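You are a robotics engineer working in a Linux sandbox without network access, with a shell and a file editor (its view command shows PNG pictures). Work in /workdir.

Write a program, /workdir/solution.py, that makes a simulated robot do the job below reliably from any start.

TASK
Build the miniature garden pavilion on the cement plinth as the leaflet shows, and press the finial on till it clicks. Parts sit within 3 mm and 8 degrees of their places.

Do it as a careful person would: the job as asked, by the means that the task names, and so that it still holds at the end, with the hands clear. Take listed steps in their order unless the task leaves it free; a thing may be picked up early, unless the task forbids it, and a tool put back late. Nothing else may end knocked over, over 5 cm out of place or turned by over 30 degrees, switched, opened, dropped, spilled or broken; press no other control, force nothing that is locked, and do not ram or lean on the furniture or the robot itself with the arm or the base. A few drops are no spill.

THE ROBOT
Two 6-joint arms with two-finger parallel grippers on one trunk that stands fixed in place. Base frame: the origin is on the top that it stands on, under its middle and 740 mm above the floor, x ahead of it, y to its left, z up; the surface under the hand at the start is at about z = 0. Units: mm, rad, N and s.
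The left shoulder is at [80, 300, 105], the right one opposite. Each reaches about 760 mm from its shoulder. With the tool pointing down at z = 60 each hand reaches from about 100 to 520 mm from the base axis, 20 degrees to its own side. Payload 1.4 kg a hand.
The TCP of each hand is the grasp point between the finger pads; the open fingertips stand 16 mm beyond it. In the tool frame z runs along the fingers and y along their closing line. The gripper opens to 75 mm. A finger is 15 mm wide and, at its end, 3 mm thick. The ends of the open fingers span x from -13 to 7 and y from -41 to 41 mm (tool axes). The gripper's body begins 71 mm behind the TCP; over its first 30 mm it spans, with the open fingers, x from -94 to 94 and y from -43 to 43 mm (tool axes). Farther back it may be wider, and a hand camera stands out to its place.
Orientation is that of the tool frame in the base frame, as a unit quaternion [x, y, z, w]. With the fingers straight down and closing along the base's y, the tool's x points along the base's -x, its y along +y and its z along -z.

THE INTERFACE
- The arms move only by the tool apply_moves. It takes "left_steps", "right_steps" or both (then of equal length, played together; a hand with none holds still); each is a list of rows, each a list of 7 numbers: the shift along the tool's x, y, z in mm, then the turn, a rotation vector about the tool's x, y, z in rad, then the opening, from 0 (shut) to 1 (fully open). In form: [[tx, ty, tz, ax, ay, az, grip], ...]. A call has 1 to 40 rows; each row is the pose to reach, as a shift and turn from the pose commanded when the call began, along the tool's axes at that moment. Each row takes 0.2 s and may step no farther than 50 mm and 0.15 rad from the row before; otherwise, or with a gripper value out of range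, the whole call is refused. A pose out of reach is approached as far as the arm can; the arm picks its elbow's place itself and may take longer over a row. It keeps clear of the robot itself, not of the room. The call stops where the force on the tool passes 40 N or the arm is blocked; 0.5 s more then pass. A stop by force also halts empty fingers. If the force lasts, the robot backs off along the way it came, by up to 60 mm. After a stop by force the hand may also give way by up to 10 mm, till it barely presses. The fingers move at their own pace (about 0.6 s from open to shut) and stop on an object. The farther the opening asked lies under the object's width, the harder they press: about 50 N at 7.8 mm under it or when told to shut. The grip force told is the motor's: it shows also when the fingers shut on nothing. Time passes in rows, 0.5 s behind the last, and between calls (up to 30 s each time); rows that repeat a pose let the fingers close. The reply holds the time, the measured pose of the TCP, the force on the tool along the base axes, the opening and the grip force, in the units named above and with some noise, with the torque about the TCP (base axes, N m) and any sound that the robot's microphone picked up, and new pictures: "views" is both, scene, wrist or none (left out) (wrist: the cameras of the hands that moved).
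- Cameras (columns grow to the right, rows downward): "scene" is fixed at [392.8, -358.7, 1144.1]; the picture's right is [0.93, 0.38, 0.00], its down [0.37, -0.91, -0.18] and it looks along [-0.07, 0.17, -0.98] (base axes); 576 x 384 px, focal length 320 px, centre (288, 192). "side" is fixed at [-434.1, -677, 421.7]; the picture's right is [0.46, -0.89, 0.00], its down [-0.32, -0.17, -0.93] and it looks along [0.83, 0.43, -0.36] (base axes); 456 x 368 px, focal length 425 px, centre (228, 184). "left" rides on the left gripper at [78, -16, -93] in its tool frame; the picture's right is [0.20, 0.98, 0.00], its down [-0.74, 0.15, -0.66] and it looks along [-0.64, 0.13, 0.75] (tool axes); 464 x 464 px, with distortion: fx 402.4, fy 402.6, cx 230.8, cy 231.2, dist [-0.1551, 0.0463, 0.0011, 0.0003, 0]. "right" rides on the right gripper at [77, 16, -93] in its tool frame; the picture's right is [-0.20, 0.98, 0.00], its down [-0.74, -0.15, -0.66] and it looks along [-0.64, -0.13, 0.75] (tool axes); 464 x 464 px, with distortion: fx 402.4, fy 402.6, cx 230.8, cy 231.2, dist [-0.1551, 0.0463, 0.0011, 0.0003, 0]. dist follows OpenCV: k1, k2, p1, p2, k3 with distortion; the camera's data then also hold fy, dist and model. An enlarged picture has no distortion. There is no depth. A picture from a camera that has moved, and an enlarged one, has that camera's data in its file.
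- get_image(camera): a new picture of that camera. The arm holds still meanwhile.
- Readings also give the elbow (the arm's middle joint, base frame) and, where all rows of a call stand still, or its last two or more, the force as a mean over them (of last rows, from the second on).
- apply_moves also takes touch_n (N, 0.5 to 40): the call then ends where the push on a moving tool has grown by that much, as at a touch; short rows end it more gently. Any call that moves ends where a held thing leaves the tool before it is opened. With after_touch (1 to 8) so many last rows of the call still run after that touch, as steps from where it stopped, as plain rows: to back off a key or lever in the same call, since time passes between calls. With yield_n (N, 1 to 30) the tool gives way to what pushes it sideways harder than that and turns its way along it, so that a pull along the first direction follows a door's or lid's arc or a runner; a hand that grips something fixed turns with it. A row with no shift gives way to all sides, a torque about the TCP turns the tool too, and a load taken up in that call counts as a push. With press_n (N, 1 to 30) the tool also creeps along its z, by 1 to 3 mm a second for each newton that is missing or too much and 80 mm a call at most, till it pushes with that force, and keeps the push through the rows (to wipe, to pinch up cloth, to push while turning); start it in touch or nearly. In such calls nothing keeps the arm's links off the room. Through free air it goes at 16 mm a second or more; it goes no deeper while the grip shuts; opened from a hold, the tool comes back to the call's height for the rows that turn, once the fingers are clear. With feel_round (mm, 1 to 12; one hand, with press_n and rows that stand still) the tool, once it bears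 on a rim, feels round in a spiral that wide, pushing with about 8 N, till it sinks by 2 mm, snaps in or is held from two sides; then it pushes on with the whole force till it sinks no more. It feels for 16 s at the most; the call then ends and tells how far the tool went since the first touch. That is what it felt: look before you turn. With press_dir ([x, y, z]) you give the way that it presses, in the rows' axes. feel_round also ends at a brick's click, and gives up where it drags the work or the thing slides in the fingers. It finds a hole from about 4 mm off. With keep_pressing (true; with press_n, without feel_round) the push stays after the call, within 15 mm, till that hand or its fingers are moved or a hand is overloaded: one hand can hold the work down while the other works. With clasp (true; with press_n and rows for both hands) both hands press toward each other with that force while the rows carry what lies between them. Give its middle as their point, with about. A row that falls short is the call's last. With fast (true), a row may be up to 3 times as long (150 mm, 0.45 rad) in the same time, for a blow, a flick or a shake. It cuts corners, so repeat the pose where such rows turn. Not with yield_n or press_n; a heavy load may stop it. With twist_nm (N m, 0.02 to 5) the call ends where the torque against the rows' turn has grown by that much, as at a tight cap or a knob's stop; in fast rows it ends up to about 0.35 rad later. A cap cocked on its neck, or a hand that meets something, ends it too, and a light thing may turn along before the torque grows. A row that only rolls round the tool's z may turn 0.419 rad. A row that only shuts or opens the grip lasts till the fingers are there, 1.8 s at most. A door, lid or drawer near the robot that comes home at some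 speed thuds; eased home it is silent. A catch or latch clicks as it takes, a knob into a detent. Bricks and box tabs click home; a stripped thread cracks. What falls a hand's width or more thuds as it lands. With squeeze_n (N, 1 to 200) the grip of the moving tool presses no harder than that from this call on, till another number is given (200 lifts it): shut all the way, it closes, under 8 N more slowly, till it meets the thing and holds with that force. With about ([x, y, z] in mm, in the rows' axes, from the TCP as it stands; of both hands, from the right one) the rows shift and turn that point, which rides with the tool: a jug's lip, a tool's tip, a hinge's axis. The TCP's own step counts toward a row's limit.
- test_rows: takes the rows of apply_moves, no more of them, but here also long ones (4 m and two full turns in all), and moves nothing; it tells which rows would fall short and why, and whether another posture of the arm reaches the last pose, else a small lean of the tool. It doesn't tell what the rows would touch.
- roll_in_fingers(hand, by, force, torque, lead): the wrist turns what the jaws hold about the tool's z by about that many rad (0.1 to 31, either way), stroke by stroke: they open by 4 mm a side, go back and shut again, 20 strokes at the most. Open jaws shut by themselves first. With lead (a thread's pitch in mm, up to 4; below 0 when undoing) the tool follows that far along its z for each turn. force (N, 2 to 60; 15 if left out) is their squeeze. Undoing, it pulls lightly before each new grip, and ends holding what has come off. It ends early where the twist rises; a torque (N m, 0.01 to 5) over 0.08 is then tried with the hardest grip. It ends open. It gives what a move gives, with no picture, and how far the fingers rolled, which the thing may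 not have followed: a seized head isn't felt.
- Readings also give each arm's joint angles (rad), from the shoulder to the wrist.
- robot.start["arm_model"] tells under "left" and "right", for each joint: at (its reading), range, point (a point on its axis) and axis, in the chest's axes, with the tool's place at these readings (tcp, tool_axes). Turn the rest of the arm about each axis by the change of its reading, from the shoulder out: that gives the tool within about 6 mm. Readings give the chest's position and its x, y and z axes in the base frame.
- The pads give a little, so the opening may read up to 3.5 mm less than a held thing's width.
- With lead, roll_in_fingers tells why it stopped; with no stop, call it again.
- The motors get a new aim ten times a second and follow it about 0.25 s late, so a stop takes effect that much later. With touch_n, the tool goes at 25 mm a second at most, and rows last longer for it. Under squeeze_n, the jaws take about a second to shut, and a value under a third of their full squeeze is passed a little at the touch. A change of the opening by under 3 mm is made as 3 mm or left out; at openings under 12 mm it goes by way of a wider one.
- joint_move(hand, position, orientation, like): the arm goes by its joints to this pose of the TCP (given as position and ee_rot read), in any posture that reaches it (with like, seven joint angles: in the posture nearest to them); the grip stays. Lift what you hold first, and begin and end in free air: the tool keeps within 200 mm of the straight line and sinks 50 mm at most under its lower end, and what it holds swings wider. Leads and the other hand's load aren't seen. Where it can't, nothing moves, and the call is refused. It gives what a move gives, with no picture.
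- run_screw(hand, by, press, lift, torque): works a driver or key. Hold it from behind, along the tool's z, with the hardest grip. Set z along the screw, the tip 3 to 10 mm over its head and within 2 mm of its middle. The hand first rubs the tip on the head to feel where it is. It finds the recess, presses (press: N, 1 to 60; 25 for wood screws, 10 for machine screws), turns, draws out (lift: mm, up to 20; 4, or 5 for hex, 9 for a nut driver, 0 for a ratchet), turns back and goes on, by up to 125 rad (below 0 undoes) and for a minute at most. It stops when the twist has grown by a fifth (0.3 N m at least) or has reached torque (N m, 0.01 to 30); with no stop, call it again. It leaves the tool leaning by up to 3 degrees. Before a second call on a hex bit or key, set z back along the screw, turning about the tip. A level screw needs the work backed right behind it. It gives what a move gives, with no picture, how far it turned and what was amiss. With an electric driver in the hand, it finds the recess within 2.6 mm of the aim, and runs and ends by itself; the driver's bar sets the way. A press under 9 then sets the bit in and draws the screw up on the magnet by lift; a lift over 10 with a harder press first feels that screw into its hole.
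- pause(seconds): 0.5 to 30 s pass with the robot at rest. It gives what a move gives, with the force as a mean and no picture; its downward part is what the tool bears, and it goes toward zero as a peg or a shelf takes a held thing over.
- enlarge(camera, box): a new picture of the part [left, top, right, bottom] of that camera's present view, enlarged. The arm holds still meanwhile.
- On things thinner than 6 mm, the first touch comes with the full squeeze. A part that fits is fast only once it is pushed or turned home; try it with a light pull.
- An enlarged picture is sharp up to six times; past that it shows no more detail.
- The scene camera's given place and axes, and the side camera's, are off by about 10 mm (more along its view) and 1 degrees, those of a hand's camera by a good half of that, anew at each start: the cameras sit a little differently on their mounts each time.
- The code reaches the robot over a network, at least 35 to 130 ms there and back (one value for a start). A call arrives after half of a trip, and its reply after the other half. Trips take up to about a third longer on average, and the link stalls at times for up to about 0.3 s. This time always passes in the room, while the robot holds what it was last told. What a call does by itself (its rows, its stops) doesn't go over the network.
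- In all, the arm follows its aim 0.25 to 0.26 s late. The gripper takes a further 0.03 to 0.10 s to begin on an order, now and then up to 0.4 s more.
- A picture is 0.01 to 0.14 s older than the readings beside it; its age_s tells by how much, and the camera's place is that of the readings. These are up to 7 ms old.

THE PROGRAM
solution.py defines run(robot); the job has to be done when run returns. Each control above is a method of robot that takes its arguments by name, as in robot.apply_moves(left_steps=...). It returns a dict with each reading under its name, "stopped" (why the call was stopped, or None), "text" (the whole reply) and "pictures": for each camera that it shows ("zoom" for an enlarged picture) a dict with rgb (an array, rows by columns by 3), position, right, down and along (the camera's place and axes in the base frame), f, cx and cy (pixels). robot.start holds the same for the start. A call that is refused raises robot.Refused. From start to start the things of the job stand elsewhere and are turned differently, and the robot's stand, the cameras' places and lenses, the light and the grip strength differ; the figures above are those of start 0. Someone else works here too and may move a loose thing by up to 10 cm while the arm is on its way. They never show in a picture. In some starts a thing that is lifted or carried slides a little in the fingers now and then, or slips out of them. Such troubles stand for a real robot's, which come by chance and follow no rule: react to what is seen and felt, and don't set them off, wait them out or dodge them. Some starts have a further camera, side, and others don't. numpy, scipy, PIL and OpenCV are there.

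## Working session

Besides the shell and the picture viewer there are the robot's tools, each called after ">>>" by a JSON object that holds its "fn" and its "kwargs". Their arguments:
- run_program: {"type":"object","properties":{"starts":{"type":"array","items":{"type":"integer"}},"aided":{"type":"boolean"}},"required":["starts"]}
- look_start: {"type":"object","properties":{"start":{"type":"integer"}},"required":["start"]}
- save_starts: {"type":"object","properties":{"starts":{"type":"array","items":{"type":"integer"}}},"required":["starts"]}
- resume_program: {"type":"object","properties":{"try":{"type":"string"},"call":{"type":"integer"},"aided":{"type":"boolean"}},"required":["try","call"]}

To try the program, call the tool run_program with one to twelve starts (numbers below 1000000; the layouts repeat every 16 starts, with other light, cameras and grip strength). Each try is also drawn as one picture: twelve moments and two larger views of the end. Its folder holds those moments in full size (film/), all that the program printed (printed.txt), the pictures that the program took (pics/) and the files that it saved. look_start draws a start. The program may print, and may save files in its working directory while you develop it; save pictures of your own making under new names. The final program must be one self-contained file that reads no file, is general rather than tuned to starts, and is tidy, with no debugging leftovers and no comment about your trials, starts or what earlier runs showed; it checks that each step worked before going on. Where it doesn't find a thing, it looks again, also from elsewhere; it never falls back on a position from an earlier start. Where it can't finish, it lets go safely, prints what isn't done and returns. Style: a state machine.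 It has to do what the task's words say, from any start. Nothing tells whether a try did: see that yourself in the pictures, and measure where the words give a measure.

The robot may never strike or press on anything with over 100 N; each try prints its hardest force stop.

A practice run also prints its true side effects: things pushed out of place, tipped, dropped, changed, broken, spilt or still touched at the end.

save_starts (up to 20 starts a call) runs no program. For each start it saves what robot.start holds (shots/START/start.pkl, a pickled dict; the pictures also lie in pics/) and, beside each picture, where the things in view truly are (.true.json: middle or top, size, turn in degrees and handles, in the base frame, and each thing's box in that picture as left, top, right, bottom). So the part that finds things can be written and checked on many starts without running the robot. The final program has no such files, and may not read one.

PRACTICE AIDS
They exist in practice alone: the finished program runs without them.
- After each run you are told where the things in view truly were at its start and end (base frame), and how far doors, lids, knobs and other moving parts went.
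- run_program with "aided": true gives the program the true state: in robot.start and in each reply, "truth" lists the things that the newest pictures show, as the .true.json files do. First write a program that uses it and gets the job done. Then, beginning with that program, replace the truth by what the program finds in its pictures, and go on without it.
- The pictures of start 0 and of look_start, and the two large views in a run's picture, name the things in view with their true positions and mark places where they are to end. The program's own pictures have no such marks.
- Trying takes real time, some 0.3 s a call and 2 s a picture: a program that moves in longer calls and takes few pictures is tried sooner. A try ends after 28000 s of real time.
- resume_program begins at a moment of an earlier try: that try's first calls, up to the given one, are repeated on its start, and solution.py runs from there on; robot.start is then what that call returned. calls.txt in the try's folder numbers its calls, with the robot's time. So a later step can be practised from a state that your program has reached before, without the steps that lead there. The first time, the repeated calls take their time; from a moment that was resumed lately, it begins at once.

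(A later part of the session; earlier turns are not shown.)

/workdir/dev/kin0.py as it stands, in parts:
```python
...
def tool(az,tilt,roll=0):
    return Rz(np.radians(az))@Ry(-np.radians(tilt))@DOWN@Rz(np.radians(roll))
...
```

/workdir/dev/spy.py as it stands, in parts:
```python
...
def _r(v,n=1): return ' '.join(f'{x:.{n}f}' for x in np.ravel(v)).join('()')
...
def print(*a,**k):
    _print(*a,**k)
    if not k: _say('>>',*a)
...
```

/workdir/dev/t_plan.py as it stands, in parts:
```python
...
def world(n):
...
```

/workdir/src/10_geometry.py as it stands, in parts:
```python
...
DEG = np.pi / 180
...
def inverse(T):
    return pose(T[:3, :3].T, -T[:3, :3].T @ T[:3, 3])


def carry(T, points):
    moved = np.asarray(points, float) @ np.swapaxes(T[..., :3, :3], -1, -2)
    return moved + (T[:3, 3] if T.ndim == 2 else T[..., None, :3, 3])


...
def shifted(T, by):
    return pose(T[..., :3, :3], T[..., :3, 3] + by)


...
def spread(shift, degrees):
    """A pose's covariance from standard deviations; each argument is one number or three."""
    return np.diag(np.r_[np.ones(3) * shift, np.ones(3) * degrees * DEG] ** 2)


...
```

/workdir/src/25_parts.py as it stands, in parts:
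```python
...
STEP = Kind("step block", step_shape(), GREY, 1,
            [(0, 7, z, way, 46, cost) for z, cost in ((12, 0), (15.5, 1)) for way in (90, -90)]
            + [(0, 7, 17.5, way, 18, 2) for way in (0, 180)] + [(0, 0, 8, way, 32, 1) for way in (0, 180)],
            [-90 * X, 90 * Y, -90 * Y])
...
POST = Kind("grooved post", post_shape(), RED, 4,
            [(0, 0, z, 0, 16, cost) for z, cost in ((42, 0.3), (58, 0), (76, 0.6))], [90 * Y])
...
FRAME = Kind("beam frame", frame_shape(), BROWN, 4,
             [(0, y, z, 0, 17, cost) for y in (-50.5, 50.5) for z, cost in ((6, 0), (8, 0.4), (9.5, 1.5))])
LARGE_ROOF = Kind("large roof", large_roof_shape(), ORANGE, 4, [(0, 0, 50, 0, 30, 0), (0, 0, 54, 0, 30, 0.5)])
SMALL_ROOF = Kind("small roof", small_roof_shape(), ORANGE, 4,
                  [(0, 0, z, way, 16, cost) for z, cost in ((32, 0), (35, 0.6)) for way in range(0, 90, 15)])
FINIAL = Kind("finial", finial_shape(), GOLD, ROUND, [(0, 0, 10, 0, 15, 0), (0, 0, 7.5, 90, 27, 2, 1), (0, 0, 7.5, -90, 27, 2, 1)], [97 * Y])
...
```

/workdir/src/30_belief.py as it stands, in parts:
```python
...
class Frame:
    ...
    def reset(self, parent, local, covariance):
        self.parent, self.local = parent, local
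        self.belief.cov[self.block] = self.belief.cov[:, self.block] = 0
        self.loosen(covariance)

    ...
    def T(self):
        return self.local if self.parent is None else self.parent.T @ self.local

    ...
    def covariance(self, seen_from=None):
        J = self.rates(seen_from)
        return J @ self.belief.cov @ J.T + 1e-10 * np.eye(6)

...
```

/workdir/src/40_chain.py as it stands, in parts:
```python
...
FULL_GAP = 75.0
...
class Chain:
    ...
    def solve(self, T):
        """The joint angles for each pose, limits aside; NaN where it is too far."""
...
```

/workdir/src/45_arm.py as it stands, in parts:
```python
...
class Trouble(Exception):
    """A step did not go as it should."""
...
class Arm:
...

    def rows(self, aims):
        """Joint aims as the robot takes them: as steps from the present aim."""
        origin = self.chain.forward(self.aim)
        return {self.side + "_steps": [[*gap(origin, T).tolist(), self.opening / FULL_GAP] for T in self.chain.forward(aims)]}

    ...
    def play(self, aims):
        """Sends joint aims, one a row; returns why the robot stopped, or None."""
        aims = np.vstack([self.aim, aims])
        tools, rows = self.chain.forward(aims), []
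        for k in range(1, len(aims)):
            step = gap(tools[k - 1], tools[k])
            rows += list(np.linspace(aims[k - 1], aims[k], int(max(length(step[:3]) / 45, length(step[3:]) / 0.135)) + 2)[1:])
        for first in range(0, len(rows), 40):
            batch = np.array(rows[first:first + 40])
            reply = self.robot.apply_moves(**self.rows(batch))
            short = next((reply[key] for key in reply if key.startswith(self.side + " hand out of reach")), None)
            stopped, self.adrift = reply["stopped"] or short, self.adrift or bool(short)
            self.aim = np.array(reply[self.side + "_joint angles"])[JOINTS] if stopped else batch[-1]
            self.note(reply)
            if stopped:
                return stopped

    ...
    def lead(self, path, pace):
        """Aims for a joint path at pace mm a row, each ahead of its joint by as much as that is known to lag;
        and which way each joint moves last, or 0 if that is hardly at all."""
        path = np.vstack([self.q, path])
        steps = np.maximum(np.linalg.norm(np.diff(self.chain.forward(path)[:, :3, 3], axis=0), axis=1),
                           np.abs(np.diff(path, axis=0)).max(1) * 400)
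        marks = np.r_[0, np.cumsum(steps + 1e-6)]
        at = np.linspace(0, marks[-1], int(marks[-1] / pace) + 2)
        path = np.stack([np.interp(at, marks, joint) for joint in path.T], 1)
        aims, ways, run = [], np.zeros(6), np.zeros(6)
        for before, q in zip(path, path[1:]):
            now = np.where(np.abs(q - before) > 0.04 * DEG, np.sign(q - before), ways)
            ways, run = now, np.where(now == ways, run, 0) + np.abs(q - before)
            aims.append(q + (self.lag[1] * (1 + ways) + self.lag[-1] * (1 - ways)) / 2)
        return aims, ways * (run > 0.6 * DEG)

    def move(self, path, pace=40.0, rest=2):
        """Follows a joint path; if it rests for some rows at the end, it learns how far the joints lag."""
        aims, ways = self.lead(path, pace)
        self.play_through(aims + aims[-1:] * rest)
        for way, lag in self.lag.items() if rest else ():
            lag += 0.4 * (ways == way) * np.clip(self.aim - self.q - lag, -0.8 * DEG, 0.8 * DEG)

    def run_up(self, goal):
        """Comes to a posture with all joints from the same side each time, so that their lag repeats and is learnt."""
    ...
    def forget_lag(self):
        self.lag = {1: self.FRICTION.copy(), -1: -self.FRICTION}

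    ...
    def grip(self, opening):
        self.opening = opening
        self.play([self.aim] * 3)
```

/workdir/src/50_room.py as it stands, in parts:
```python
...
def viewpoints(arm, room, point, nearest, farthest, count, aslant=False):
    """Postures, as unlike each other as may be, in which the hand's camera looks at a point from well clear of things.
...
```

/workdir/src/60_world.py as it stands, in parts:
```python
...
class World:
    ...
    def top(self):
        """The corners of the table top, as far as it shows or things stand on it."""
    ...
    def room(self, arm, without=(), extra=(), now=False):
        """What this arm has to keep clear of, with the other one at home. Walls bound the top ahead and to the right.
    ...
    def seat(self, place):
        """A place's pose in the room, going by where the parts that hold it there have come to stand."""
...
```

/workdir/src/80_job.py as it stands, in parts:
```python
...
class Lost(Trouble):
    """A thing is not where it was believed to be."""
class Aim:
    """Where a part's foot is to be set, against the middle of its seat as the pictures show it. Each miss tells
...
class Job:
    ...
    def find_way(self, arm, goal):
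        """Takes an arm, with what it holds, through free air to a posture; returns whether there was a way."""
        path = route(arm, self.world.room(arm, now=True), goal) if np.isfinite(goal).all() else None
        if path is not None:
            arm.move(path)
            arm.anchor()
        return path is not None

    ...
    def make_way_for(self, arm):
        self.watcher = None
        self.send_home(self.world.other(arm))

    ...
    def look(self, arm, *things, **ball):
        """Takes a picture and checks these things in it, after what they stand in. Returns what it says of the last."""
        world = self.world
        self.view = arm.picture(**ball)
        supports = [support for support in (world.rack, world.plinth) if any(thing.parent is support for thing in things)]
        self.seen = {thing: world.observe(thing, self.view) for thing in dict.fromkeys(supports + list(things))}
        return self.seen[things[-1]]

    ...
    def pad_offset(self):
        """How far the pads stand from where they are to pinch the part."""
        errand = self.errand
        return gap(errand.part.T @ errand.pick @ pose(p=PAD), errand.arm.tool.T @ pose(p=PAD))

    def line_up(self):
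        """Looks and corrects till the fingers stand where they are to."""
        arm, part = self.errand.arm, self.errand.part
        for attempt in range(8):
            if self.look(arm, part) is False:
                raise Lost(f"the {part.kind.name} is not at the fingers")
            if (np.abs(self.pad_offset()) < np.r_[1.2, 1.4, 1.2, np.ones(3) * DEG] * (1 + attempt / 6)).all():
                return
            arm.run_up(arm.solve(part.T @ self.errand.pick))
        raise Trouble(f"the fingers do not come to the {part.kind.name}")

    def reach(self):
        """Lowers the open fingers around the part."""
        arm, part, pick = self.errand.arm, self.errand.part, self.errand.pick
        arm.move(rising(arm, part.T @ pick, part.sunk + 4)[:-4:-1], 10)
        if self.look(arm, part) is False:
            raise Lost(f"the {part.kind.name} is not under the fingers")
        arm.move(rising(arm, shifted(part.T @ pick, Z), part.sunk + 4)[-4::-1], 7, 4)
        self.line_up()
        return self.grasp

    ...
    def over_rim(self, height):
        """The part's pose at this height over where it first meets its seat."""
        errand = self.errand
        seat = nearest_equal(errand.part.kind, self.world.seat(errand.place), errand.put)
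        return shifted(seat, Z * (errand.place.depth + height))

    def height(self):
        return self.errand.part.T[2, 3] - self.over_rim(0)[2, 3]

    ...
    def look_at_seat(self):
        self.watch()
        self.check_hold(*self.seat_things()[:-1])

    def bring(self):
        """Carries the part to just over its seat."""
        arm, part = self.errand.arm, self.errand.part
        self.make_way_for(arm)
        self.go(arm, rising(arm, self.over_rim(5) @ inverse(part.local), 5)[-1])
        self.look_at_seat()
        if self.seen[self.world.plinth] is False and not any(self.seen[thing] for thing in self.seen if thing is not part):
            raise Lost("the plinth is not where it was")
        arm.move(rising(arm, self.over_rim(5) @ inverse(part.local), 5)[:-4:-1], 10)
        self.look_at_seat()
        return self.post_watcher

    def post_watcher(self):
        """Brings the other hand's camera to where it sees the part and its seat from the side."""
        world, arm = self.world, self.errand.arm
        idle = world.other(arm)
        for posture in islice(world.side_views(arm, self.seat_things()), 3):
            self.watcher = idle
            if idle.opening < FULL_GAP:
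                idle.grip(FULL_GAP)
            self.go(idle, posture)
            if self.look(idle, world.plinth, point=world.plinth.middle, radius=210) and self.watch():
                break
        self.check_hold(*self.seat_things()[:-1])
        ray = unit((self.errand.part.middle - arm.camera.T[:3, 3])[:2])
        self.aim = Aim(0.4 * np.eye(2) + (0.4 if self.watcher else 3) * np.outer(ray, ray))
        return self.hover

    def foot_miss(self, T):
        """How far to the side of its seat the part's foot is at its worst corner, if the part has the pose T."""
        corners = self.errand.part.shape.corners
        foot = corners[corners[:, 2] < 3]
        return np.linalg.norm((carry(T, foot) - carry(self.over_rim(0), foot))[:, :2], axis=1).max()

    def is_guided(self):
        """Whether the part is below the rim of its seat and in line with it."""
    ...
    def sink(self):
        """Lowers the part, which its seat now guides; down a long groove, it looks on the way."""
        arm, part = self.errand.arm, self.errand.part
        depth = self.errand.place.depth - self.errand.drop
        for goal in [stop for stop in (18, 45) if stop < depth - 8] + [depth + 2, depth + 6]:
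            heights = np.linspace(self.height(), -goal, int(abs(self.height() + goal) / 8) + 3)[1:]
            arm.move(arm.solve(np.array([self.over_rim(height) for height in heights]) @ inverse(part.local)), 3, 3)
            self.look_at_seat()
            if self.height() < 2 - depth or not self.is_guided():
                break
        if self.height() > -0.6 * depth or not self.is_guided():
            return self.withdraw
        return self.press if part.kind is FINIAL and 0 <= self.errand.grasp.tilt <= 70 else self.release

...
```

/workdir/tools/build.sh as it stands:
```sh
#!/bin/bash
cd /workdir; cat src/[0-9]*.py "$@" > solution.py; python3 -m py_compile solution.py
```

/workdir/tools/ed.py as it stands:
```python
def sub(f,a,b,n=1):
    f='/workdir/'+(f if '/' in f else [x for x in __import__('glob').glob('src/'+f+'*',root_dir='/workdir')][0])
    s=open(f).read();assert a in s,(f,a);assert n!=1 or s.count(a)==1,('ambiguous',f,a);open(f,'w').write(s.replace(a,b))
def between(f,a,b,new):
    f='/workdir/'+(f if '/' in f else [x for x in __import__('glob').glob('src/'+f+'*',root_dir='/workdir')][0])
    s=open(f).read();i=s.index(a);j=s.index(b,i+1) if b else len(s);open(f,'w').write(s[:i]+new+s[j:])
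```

```bash
cd /workdir && cat src/30_belief.py | sed -n 1,93p; cat src/75_pull.py | sed -n 1,96p; ls runs/039_start81/ck09*
```

```text
# ----------------------------------------------------------------------------
# What is known of all poses: one Kalman filter over a tree of frames.
# ----------------------------------------------------------------------------

class Frame:
    def __init__(self, belief, parent, local, covariance):
        self.belief, self.block = belief, slice(len(belief.cov), len(belief.cov) + len(covariance))
        belief.frames.append(self)
        belief.cov = np.pad(belief.cov, (0, len(covariance)))
        self.reset(parent, local, covariance)

    def reset(self, parent, local, covariance):
        self.parent, self.local = parent, local
        self.belief.cov[self.block] = self.belief.cov[:, self.block] = 0
        self.loosen(covariance)

    def loosen(self, covariance):
        self.belief.cov[self.block, self.block] += covariance

    def fade(self, keep, covariance):
        """Lets an offset that wanders with this covariance drift back toward nothing."""
        self.local = nudge(np.eye(4), keep * gap(np.eye(4), self.local))
        self.belief.cov[self.block] *= keep
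        self.belief.cov[:, self.block] *= keep
        self.loosen((1 - keep ** 2) * covariance)

    def change(self, by):
        self.local = nudge(self.local, by)

    def own_rates(self):
        return np.eye(6)

    @property
    def T(self):
        return self.local if self.parent is None else self.parent.T @ self.local

    def rates(self, seen_from=None):
        """How the pose changes with the filter's state."""
        J = np.zeros((6, len(self.belief.cov)))
        J[:, self.block] = self.own_rates()
        if self.parent is not None:
            J += adjoint(inverse(self.local)) @ self.parent.rates()
        if seen_from is not None:
            J -= adjoint(inverse(self.T) @ seen_from.T) @ seen_from.rates()
        return J

    def covariance(self, seen_from=None):
        J = self.rates(seen_from)
        return J @ self.belief.cov @ J.T + 1e-10 * np.eye(6)

    def hang_on(self, parent):
        """From now on the frame moves with another parent."""
        A = np.eye(len(self.belief.cov))
        A[self.block] = self.rates(parent)
        self.belief.cov = A @ self.belief.cov @ A.T
        self.parent, self.local = parent, self.T if parent is None else inverse(parent.T) @ self.T


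class Belief:
    def __init__(self):
        self.frames, self.cov = [], np.zeros((0, 0))

    def learn(self, frame, seen_from, T, information, pull=np.zeros(6), floor=np.zeros((6, 6))):
        """Takes in a measurement of a pose, given as its information and gradient at T, plus a floor of noise."""
        total = np.zeros(len(self.cov))
        for _ in range(3):
            J = frame.rates(seen_from)
            now = frame.T if seen_from is None else inverse(seen_from.T) @ frame.T
            cross = self.cov @ J.T
            gain = cross @ np.linalg.inv(np.eye(6) + information @ (floor + J @ cross))
            step = gain @ (pull + information @ (gap(now, T) + J @ total)) - total
            total += step
            for each in self.frames:
                each.change(step[each.block])
        self.cov = self.cov - gain @ information @ cross.T
        self.cov = (self.cov + self.cov.T) / 2


class Thing(Frame):
    """A thing of the job. place: where it has been built in; known: whether it is where it is believed to be;
    sunk: how far it has to be lifted straight up to come free; fallen: where it may have dropped to;
    astray: whether it was found lying or leaning on the plinth or the holder."""
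    fallen, astray = (), False

    def __init__(self, belief, kind):
        super().__init__(belief, None, np.eye(4), spread(0, 0))
        self.kind, self.shape, self.place, self.known, self.sunk = kind, kind.shape, None, False, 0

    @property
    def middle(self):
        return carry(self.T, self.shape.middle)


# ----------------------------------------------------------------------------
# A panel that stands square across the arm's reach, and far, can't be put in.
# Then the plinth is drawn a little nearer and turned, by its empty sockets.
# ----------------------------------------------------------------------------

PLINTH_MIDDLE = flat_pose(0, -15)
MOST_SHIFT, MOST_TURN = 42.0, 26 * DEG
SLIDING_RADIUS, PULL_PLAY = 95.0, 5.0


def panel_costs(world, middles):
    """What the hardest panel would cost with the plinth's middle at each of these poses, once the posts stand in it."""
    plinth, here, costs = world.plinth, world.plinth.local, []
    used = [part for part in world.parts if part.known and part.kind is POST]
    posts, panels = LEAFLET_STEPS[2], LEAFLET_STEPS[3] + LEAFLET_STEPS[4]
    for part in used:
        part.known = False
    picks = {(arm, kind): np.min([pick_costs(world, arm, part)[0] for part in world.parts if part.kind is kind], 0)
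             for arm in world.arms for kind in (SCREEN, RAILING)}
    for middle in middles:
        plinth.local = middle @ inverse(PLINTH_MIDDLE)
        costs.append(max(min(np.min(picks[arm, place.kind] + put_costs(world, arm, place, posts)[0]) for arm in world.arms) for place in panels))
    plinth.local = here
    for part in used:
        part.known = True
    return np.array(costs)


def plinth_fits(room, middles):
    """Whether the plinth is clear of other things with its middle at each of these poses."""
    corners = rectangle(164, 194)
    outline = at_height(np.linspace(corners, np.roll(corners, 1, 0), 20).reshape(-1, 2), 6)
    return room.freedom(carry(middles, outline), 1) > 0


def better_stand(world):
    """The pose for the plinth's middle, close to the present one, at which the panels are easiest to put in."""
    here, room = world.plinth.T @ PLINTH_MIDDLE, world.room(world.arms[0], without=[world.plinth])
    inward = unit(min((arm.chain.base - here[:3, 3] for arm in world.arms), key=length) * [1, 1, 0])
    moves = np.array([(shift, degrees) for shift in (0, 17, 34) for degrees in (-23, -16, 0, 16, 23)])
    middles = shifted(here @ flat_pose(0, 0, 0, moves[:, 1] * DEG), inward * moves[:, :1])
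    costs = np.where(plinth_fits(room, middles), panel_costs(world, middles) + np.abs(moves) @ [1 / 25, 1 / 25], np.inf)
    return middles[costs.argmin()] if np.isfinite(costs.min()) else here


def dragged(middles, socket, way, steps=6):
    """The poses that the plinth's middle passes through as a socket, given from that middle, is drawn along a way."""
    passed = []
    for _ in range(steps):
        arm = (middles[..., :3, :3] @ socket[..., None])[..., 0] * [1, 1, 0]
        angle = np.cross(arm, way / steps)[..., 2] / (SLIDING_RADIUS ** 2 + (arm ** 2).sum(-1))
        middles = pose(spin(Z, angle) @ middles[..., :3, :3], middles[..., :3, 3] + way / steps - angle[..., None] * np.cross(Z, arm))
        passed.append(middles)
    return np.stack(passed, -3)


class Pull:
    """One pull on the plinth with shut fingers. pick: the tool's pose in the plinth's frame, just over the socket."""
    grasp = None

    def __init__(self, arm, part, pick, socket, way):
        self.arm, self.part, self.pick, self.socket, self.way = arm, part, pick, socket, way


def plan_pull(world, origin, goal):
    """The first of the two pulls that bring the plinth's middle nearest to goal without straying far from origin."""
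    plinth, pulls = world.plinth, []
    for corner in at_height(CORNERS, TIER + 4):
        R = tool_axes(np.arange(4)[:, None] * np.pi / 2, np.arange(0, 31, 10) * DEG).reshape(-1, 3, 3)
        picks = pose(R, corner - R @ (16 * Z))
        costs = np.array([approach_costs(arm, world.room(arm), plinth.T @ picks, 4, 0) for arm in world.arms]) - 8 * R[:, 2, 2]
        side, k = np.unravel_index(costs.argmin(), costs.shape)
        arm, ways = world.arms[side], np.vstack([at_height(circle(r, n=16), 0) for r in (12, 24, 36, 50)])
        ends = arm.solve(shifted((plinth.T @ picks[k])[None].repeat(len(ways), 0), ways - 11 * Z))
        free = np.isfinite(costs.min() + arm.chain.strain(ends))
        free[free] = np.isfinite(world.room(arm, without=[plinth]).cost(arm, ends[free], 0))
        pulls += [Pull(arm, plinth, picks[k], corner - PLINTH_MIDDLE[:3, 3], way) for way in ways[free]]
    if not pulls:
        return None

    def apart(A, B):
        return np.linalg.norm(A[..., :2, 3] - B[:2, 3], axis=-1), np.arccos(np.clip(A[..., :3, 0] @ B[:3, 0], -1, 1))

    def miss(middles):
        shift, angle = apart(middles, goal)
        return np.hypot(shift, 200 * angle)

    sockets, ways = np.array([pull.socket for pull in pulls]), np.array([pull.way for pull in pulls])
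    first = dragged((plinth.T @ PLINTH_MIDDLE)[None].repeat(len(pulls), 0), sockets, ways)
    second = dragged(first[:, -1:].repeat(len(pulls), 1), sockets, ways, 3)[:, :, -1]
    shift, angle = apart(first[:, -1], origin)
    allowed = plinth_fits(world.room(world.arms[0], without=[plinth]), first).all(1) & (shift < MOST_SHIFT) & (angle < MOST_TURN)
    scores = np.where(allowed, np.minimum(miss(first[:, -1]), miss(second).min(1) + 4) + 0.3 * miss(first[:, -1]), np.inf)
    return pulls[scores.argmin()] if scores.min() < 1.3 * miss(plinth.T @ PLINTH_MIDDLE) - 10 else None
runs/039_start81/ck0904_press.pkl
runs/039_start81/ck0921_check.pkl
runs/039_start81/ck0923_choose.pkl
runs/039_start81/ck0923_put_away.pkl
runs/039_start81/ck0925_report.pkl
```

```bash
cd /workdir && cat > dev/p40.py <<'E'

def _measure(job,arms,n=4):
    w=job.world;top=[p for p in w.parts if p.kind in (FRAME,LARGE_ROOF,SMALL_ROOF,FINIAL)];posts=[p for p in w.parts if p.kind is POST]
    for p in top: p.reset(w.plinth,p.local,spread((1.5,1.5,.3),(.3,.3,1)))
    for p in posts: p.reset(w.plinth,p.local,spread((.5,.5,.2),(.6,.6,1)))
    for arm in arms:
        job.make_way_for(arm);arm.grip(FULL_GAP)
        for q in viewpoints(arm,w.room(arm,now=True),carry(w.plinth.T,Z*110),330,450,n,aslant=True):
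            if job.find_way(arm,q):
                job.look(arm,*posts,*top,point=carry(w.plinth.T,Z*110),radius=150)
                print(arm.side,_r(arm.camera.T[:3,3]-w.plinth.middle,0),*[p.kind.name[:3]+_r(carry(p.local,Z*(20 if p.kind is FINIAL else 0))[:2]) for p in top],'sd',_r(np.sqrt(np.diag(top[2].covariance(w.plinth)))[:2],2))
    for p in posts: print('post',_r(p.place.T[:2,3],0),_r(p.local[:2,3]-p.place.T[:2,3]),'top',_r(carry(p.local,Z*92)[:2]-p.place.T[:2,3]))
def _probe(job):
    _measure(job,job.world.arms[::-1])
E
echo /workdir/runs/039_start81/ck0923_put_away.pkl > resume.txt; tools/build.sh dev/spy.py dev/p40.py
```

```text
(no output)
```

>>> {"fn": "resume_program", "kwargs": {"try": "039_start81", "call": 923}}

```text
start 81: the program ran to its end; ended at 1424 s after 12 calls; force stops 0; side effects: none; picture: runs/040_start81/film.png
truly, at the start (base frame, mm): cement plinth middle [190.0, -91.0, 15.0], turned -91.0 degrees; step block middle [353.0, -373.0, 10.0], turned 19.0 degrees; miniature table middle [296.0, 41.0, 19.0], turned -15.0 degrees; drum stool middle [644.0, -73.0, 13.0], turned 149.0 degrees; drum stool middle [539.0, -352.0, 13.0], turned -121.0 degrees; grooved post middle [218.0, 298.0, 56.0], turned -94.0 degrees; grooved post middle [214.0, 238.0, 56.0], turned -94.0 degrees; grooved post middle [210.0, 178.0, 56.0], turned -94.0 degrees; grooved post middle [206.0, 118.0, 56.0], turned -94.0 degrees; low railing middle [266.0, 260.0, 22.0], turned -94.0 degrees; low railing middle [258.0, 150.0, 22.0], turned -94.0 degrees; lattice screen middle [304.0, 202.0, 41.0], turned -94.0 degrees; beam frame middle [416.0, 309.0, 6.0], turned -165.0 degrees; large roof middle [427.0, -197.0, 32.0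], turned 11.0 degrees; small roof middle [451.0, -358.0, 25.0], turned 10.0 degrees; finial middle [267.0, -324.0, 7.0], turned -25.0 degrees
truly, at the end (base frame, mm): cement plinth middle [190.0, -91.0, 15.0], turned -91.0 degrees; step block middle [117.0, -89.0, 17.0], turned -91.0 degrees; miniature table middle [208.0, -91.0, 37.0], turned -9.0 degrees; drum stool middle [189.0, -120.0, 31.0], turned -125.0 degrees; drum stool middle [192.0, -62.0, 31.0], turned -114.0 degrees; grooved post middle [254.0, -142.0, 68.0], turned 89.0 degrees; grooved post middle [156.0, -39.0, 68.0], turned 179.0 degrees; grooved post middle [256.0, -42.0, 68.0], turned 179.0 degrees; grooved post middle [154.0, -139.0, 68.0], turned -91.0 degrees; low railing middle [204.0, -141.0, 46.0], turned 178.0 degrees; low railing middle [206.0, -41.0, 46.0], turned 178.0 degrees; lattice screen middle [255.0, -91.0, 65.0], turned -91.0 degrees; beam frame middle [206.0, -91.0, 116.0], turned 89.0 degrees; large roof middle [206.0, -90.0, 146.0], turned 89.0 degrees; small roof middle [207.0, -89.0, 196.0], turned 89.0 degrees; finial middle [207.0, -89.0, 225.0], turned -125.0 degrees
left (-103 297 220) bea(1.5 0.3) lar(-0.6 1.3) sma(0.2 2.2) fin(0.3 2.6) sd (1.08 0.62)
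left (122 372 129) bea(1.7 0.4) lar(-0.6 1.3) sma(-0.5 2.0) fin(0.3 2.6) sd (0.78 0.42)
left (-255 268 175) bea(1.6 0.5) lar(-0.7 1.4) sma(-0.8 2.1) fin(0.3 2.7) sd (0.62 0.41)
left (15 328 185) bea(1.5 0.5) lar(-0.8 1.3) sma(-0.8 2.0) fin(0.3 2.7) sd (0.59 0.33)
post (50 50) (0.2 0.4) top (0.2 0.5)
post (-50 -50) (-0.1 0.1) top (-0.2 0.1)
post (-50 50) (-0.3 0.3) top (-0.1 0.3)
post (50 -50) (0.3 0.3) top (-0.1 0.4)
```

```bash
cd /workdir && PYTHONPATH=tools python3 - <<'E'
from ed import *
between('80','''    def line_up(self):''','''    def reach(self):''','''    def line_up(self):
        """Looks and corrects till the fingers stand where they are to, or as low as what they meet lets them."""
        errand, arm, part = self.errand, self.errand.arm, self.errand.part
        for attempt in range(8):
            if self.look(arm, part) is False:
                raise Lost(f"the {part.kind.name} is not at the fingers")
            if (np.abs(self.pad_offset()) < np.r_[1.2, 1.4, 1.2, np.ones(3) * DEG] * (1 + attempt / 6)).all():
                return
            goal = part.T @ errand.pick
            arm.run_up(arm.solve(goal))
            held_up = arm.tool.T[2, 3] - goal[2, 3]
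            if attempt == 2 and held_up > 1.5:
                errand.pick = inverse(part.T) @ shifted(goal, Z * min(held_up + 0.5, 3))
                arm.forget_lag()
        raise Trouble(f"the fingers do not come to the {part.kind.name}")

''')
sub('80','''        self.aim = Aim(0.4 * np.eye(2) + (0.4 if self.watcher else 3) * np.outer(ray, ray))
        return self.hover
''','''        self.aim = Aim(0.4 * np.eye(2) + (0.4 if self.watcher else 3) * np.outer(ray, ray))
        return self.pass_tier if self.errand.part.kind is STEP else self.hover

    def pass_tier(self):
        """Takes the step block down in front of the plinth's tier, which rises right beside its recess."""
        arm, part = self.errand.arm, self.errand.part
        column = np.array([self.over_rim(height) for height in (max(self.height(), 9), 9)])
        arm.move(arm.solve(shifted(column, -7 * self.world.plinth.T[:3, 1]) @ inverse(part.local)), 6)
        return self.hover
''')
sub('80','''        self.look_at_seat()
        return self.hover

    def sink(self):
        """Lowers the part, which its seat now guides; down a long groove, it looks on the way."""
        arm, part = self.errand.arm, self.errand.part
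        depth = self.errand.place.depth - self.errand.drop
''','''        self.look_at_seat()
        return self.pass_tier if part.kind is STEP else self.hover

    def sink(self):
        """Lowers the part, which its seat now guides; down a long groove, it looks on the way.
        It makes for the very middle of the place, so that the play of one seat upon another does not add up."""
        world, arm, part, place = self.world, self.errand.arm, self.errand.part, self.errand.place
        depth = place.depth - self.errand.drop
''')
sub('80','''            arm.move(arm.solve(np.array([self.over_rim(height) for height in heights]) @ inverse(part.local)), 3, 3)
''','''            centring = (world.plinth.T @ place.T - world.seat(place))[:3, 3] * [1, 1, 0]
            arm.move(arm.solve(np.array([shifted(self.over_rim(height), centring) for height in heights]) @ inverse(part.local)), 3, 3)
''')
sub('45','''        path = np.vstack([self.q, path])
        steps =''','''        path = self.within_reach(np.vstack([self.q, path]))
        steps =''')
sub('45','''        aims = np.vstack([self.aim, aims])
        tools, rows =''','''        aims = self.within_reach(np.vstack([self.aim, aims]))
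        tools, rows =''')
sub('45','''    def rows(self, aims):''','''    def within_reach(self, postures):
        if not np.isfinite(postures).all():
            raise Trouble(f"the {self.side} arm can't reach that far")
        return postures

    def rows(self, aims):''')
E
sed -n '/def shifted/,/^$/p' src/10_geometry.py; sed -n 60,92p src/40_chain.py
```

```text
def shifted(T, by):
    return pose(T[..., :3, :3], T[..., :3, 3] + by)

        masses = [(1, (P[1] + P[2]) / 2, 1.3), (2, (P[2] + P[3]) / 2, 1.1), (3, P[4], 0.45), (4, P[5], 0.4), (5, carry(self.tool, -90 * Z), 0.7)]
        return sum(-0.00981 * kg * self.jacobian(q, carry(links[k], point))[2] * (np.arange(6) <= k) for k, point, kg in masses)

    def solve(self, T):
        """The joint angles for each pose, limits aside; NaN where it is too far."""
        wrist = T[..., :3, :3] @ self.wrist + T[..., :3, 3] - self.base
        bearing, side = np.arctan2(wrist[..., 1], wrist[..., 0]), self.axes[4, 0]
        M = spin(Z, -bearing) @ T[..., :3, :3] @ self.tool[:3, :3].T
        pitch = np.arctan2(side * M[..., 0, 1], side * M[..., 2, 1])
        upper, fore, last = np.linalg.norm(np.diff(self.points[1:5], axis=0), axis=1)
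        shoulder = self.points[1] - self.base
        out = np.hypot(wrist[..., 0], wrist[..., 1]) - shoulder[0] - last * np.sin(pitch)
        up = wrist[..., 2] - shoulder[2] - last * np.cos(pitch)
        cosine = (out ** 2 + up ** 2 - upper ** 2 - fore ** 2) / (2 * upper * fore)
        bend = np.arccos(np.where(np.abs(cosine) < 1, cosine, np.nan))
        lean = np.arctan2(out, up) - np.arctan2(fore * np.sin(bend), upper + fore * np.cos(bend))
        return np.stack([bearing * self.axes[0, 2], lean, bend - self.crook, wrapped(pitch - lean - bend + self.crook),
                         np.arccos(np.clip(M[..., 1, 1], -1, 1)),
                         np.arctan2(side * M[..., 1, 0], -side * M[..., 1, 2])], -1)

    def outreach(self, q):
        """How far the wrist stands out from the upright joint's axis; near that axis the arm would swing wildly."""
        lengths = np.linalg.norm(np.diff(self.points[1:5], axis=0), axis=1)
        leans = np.cumsum(q[..., 1:4], -1) + [0, self.crook, 0]
        return self.points[1, 0] - self.base[0] + np.sin(leans) @ lengths

    def strain(self, q):
        """What a posture costs: little in the middle of the joints' ranges, infinity at their ends."""
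        room = np.minimum(q - self.limits[:, 0], self.limits[:, 1] - q) / DEG
        room[..., ELBOW] = np.minimum(room[..., ELBOW], (q[..., ELBOW] + self.crook) / DEG / 2 - 4)
        room[..., 4] = room[..., 4] / 3 - 2
        room = np.nan_to_num(room, nan=-1)
        return np.where(room.min(-1) > 3, (12 / np.maximum(room, 3) ** 1.3).sum(-1), np.inf)
```

```bash
cd /workdir && cp -r src old/src_039b && tools/build.sh dev/spy.py
```

```text
(no output)
```

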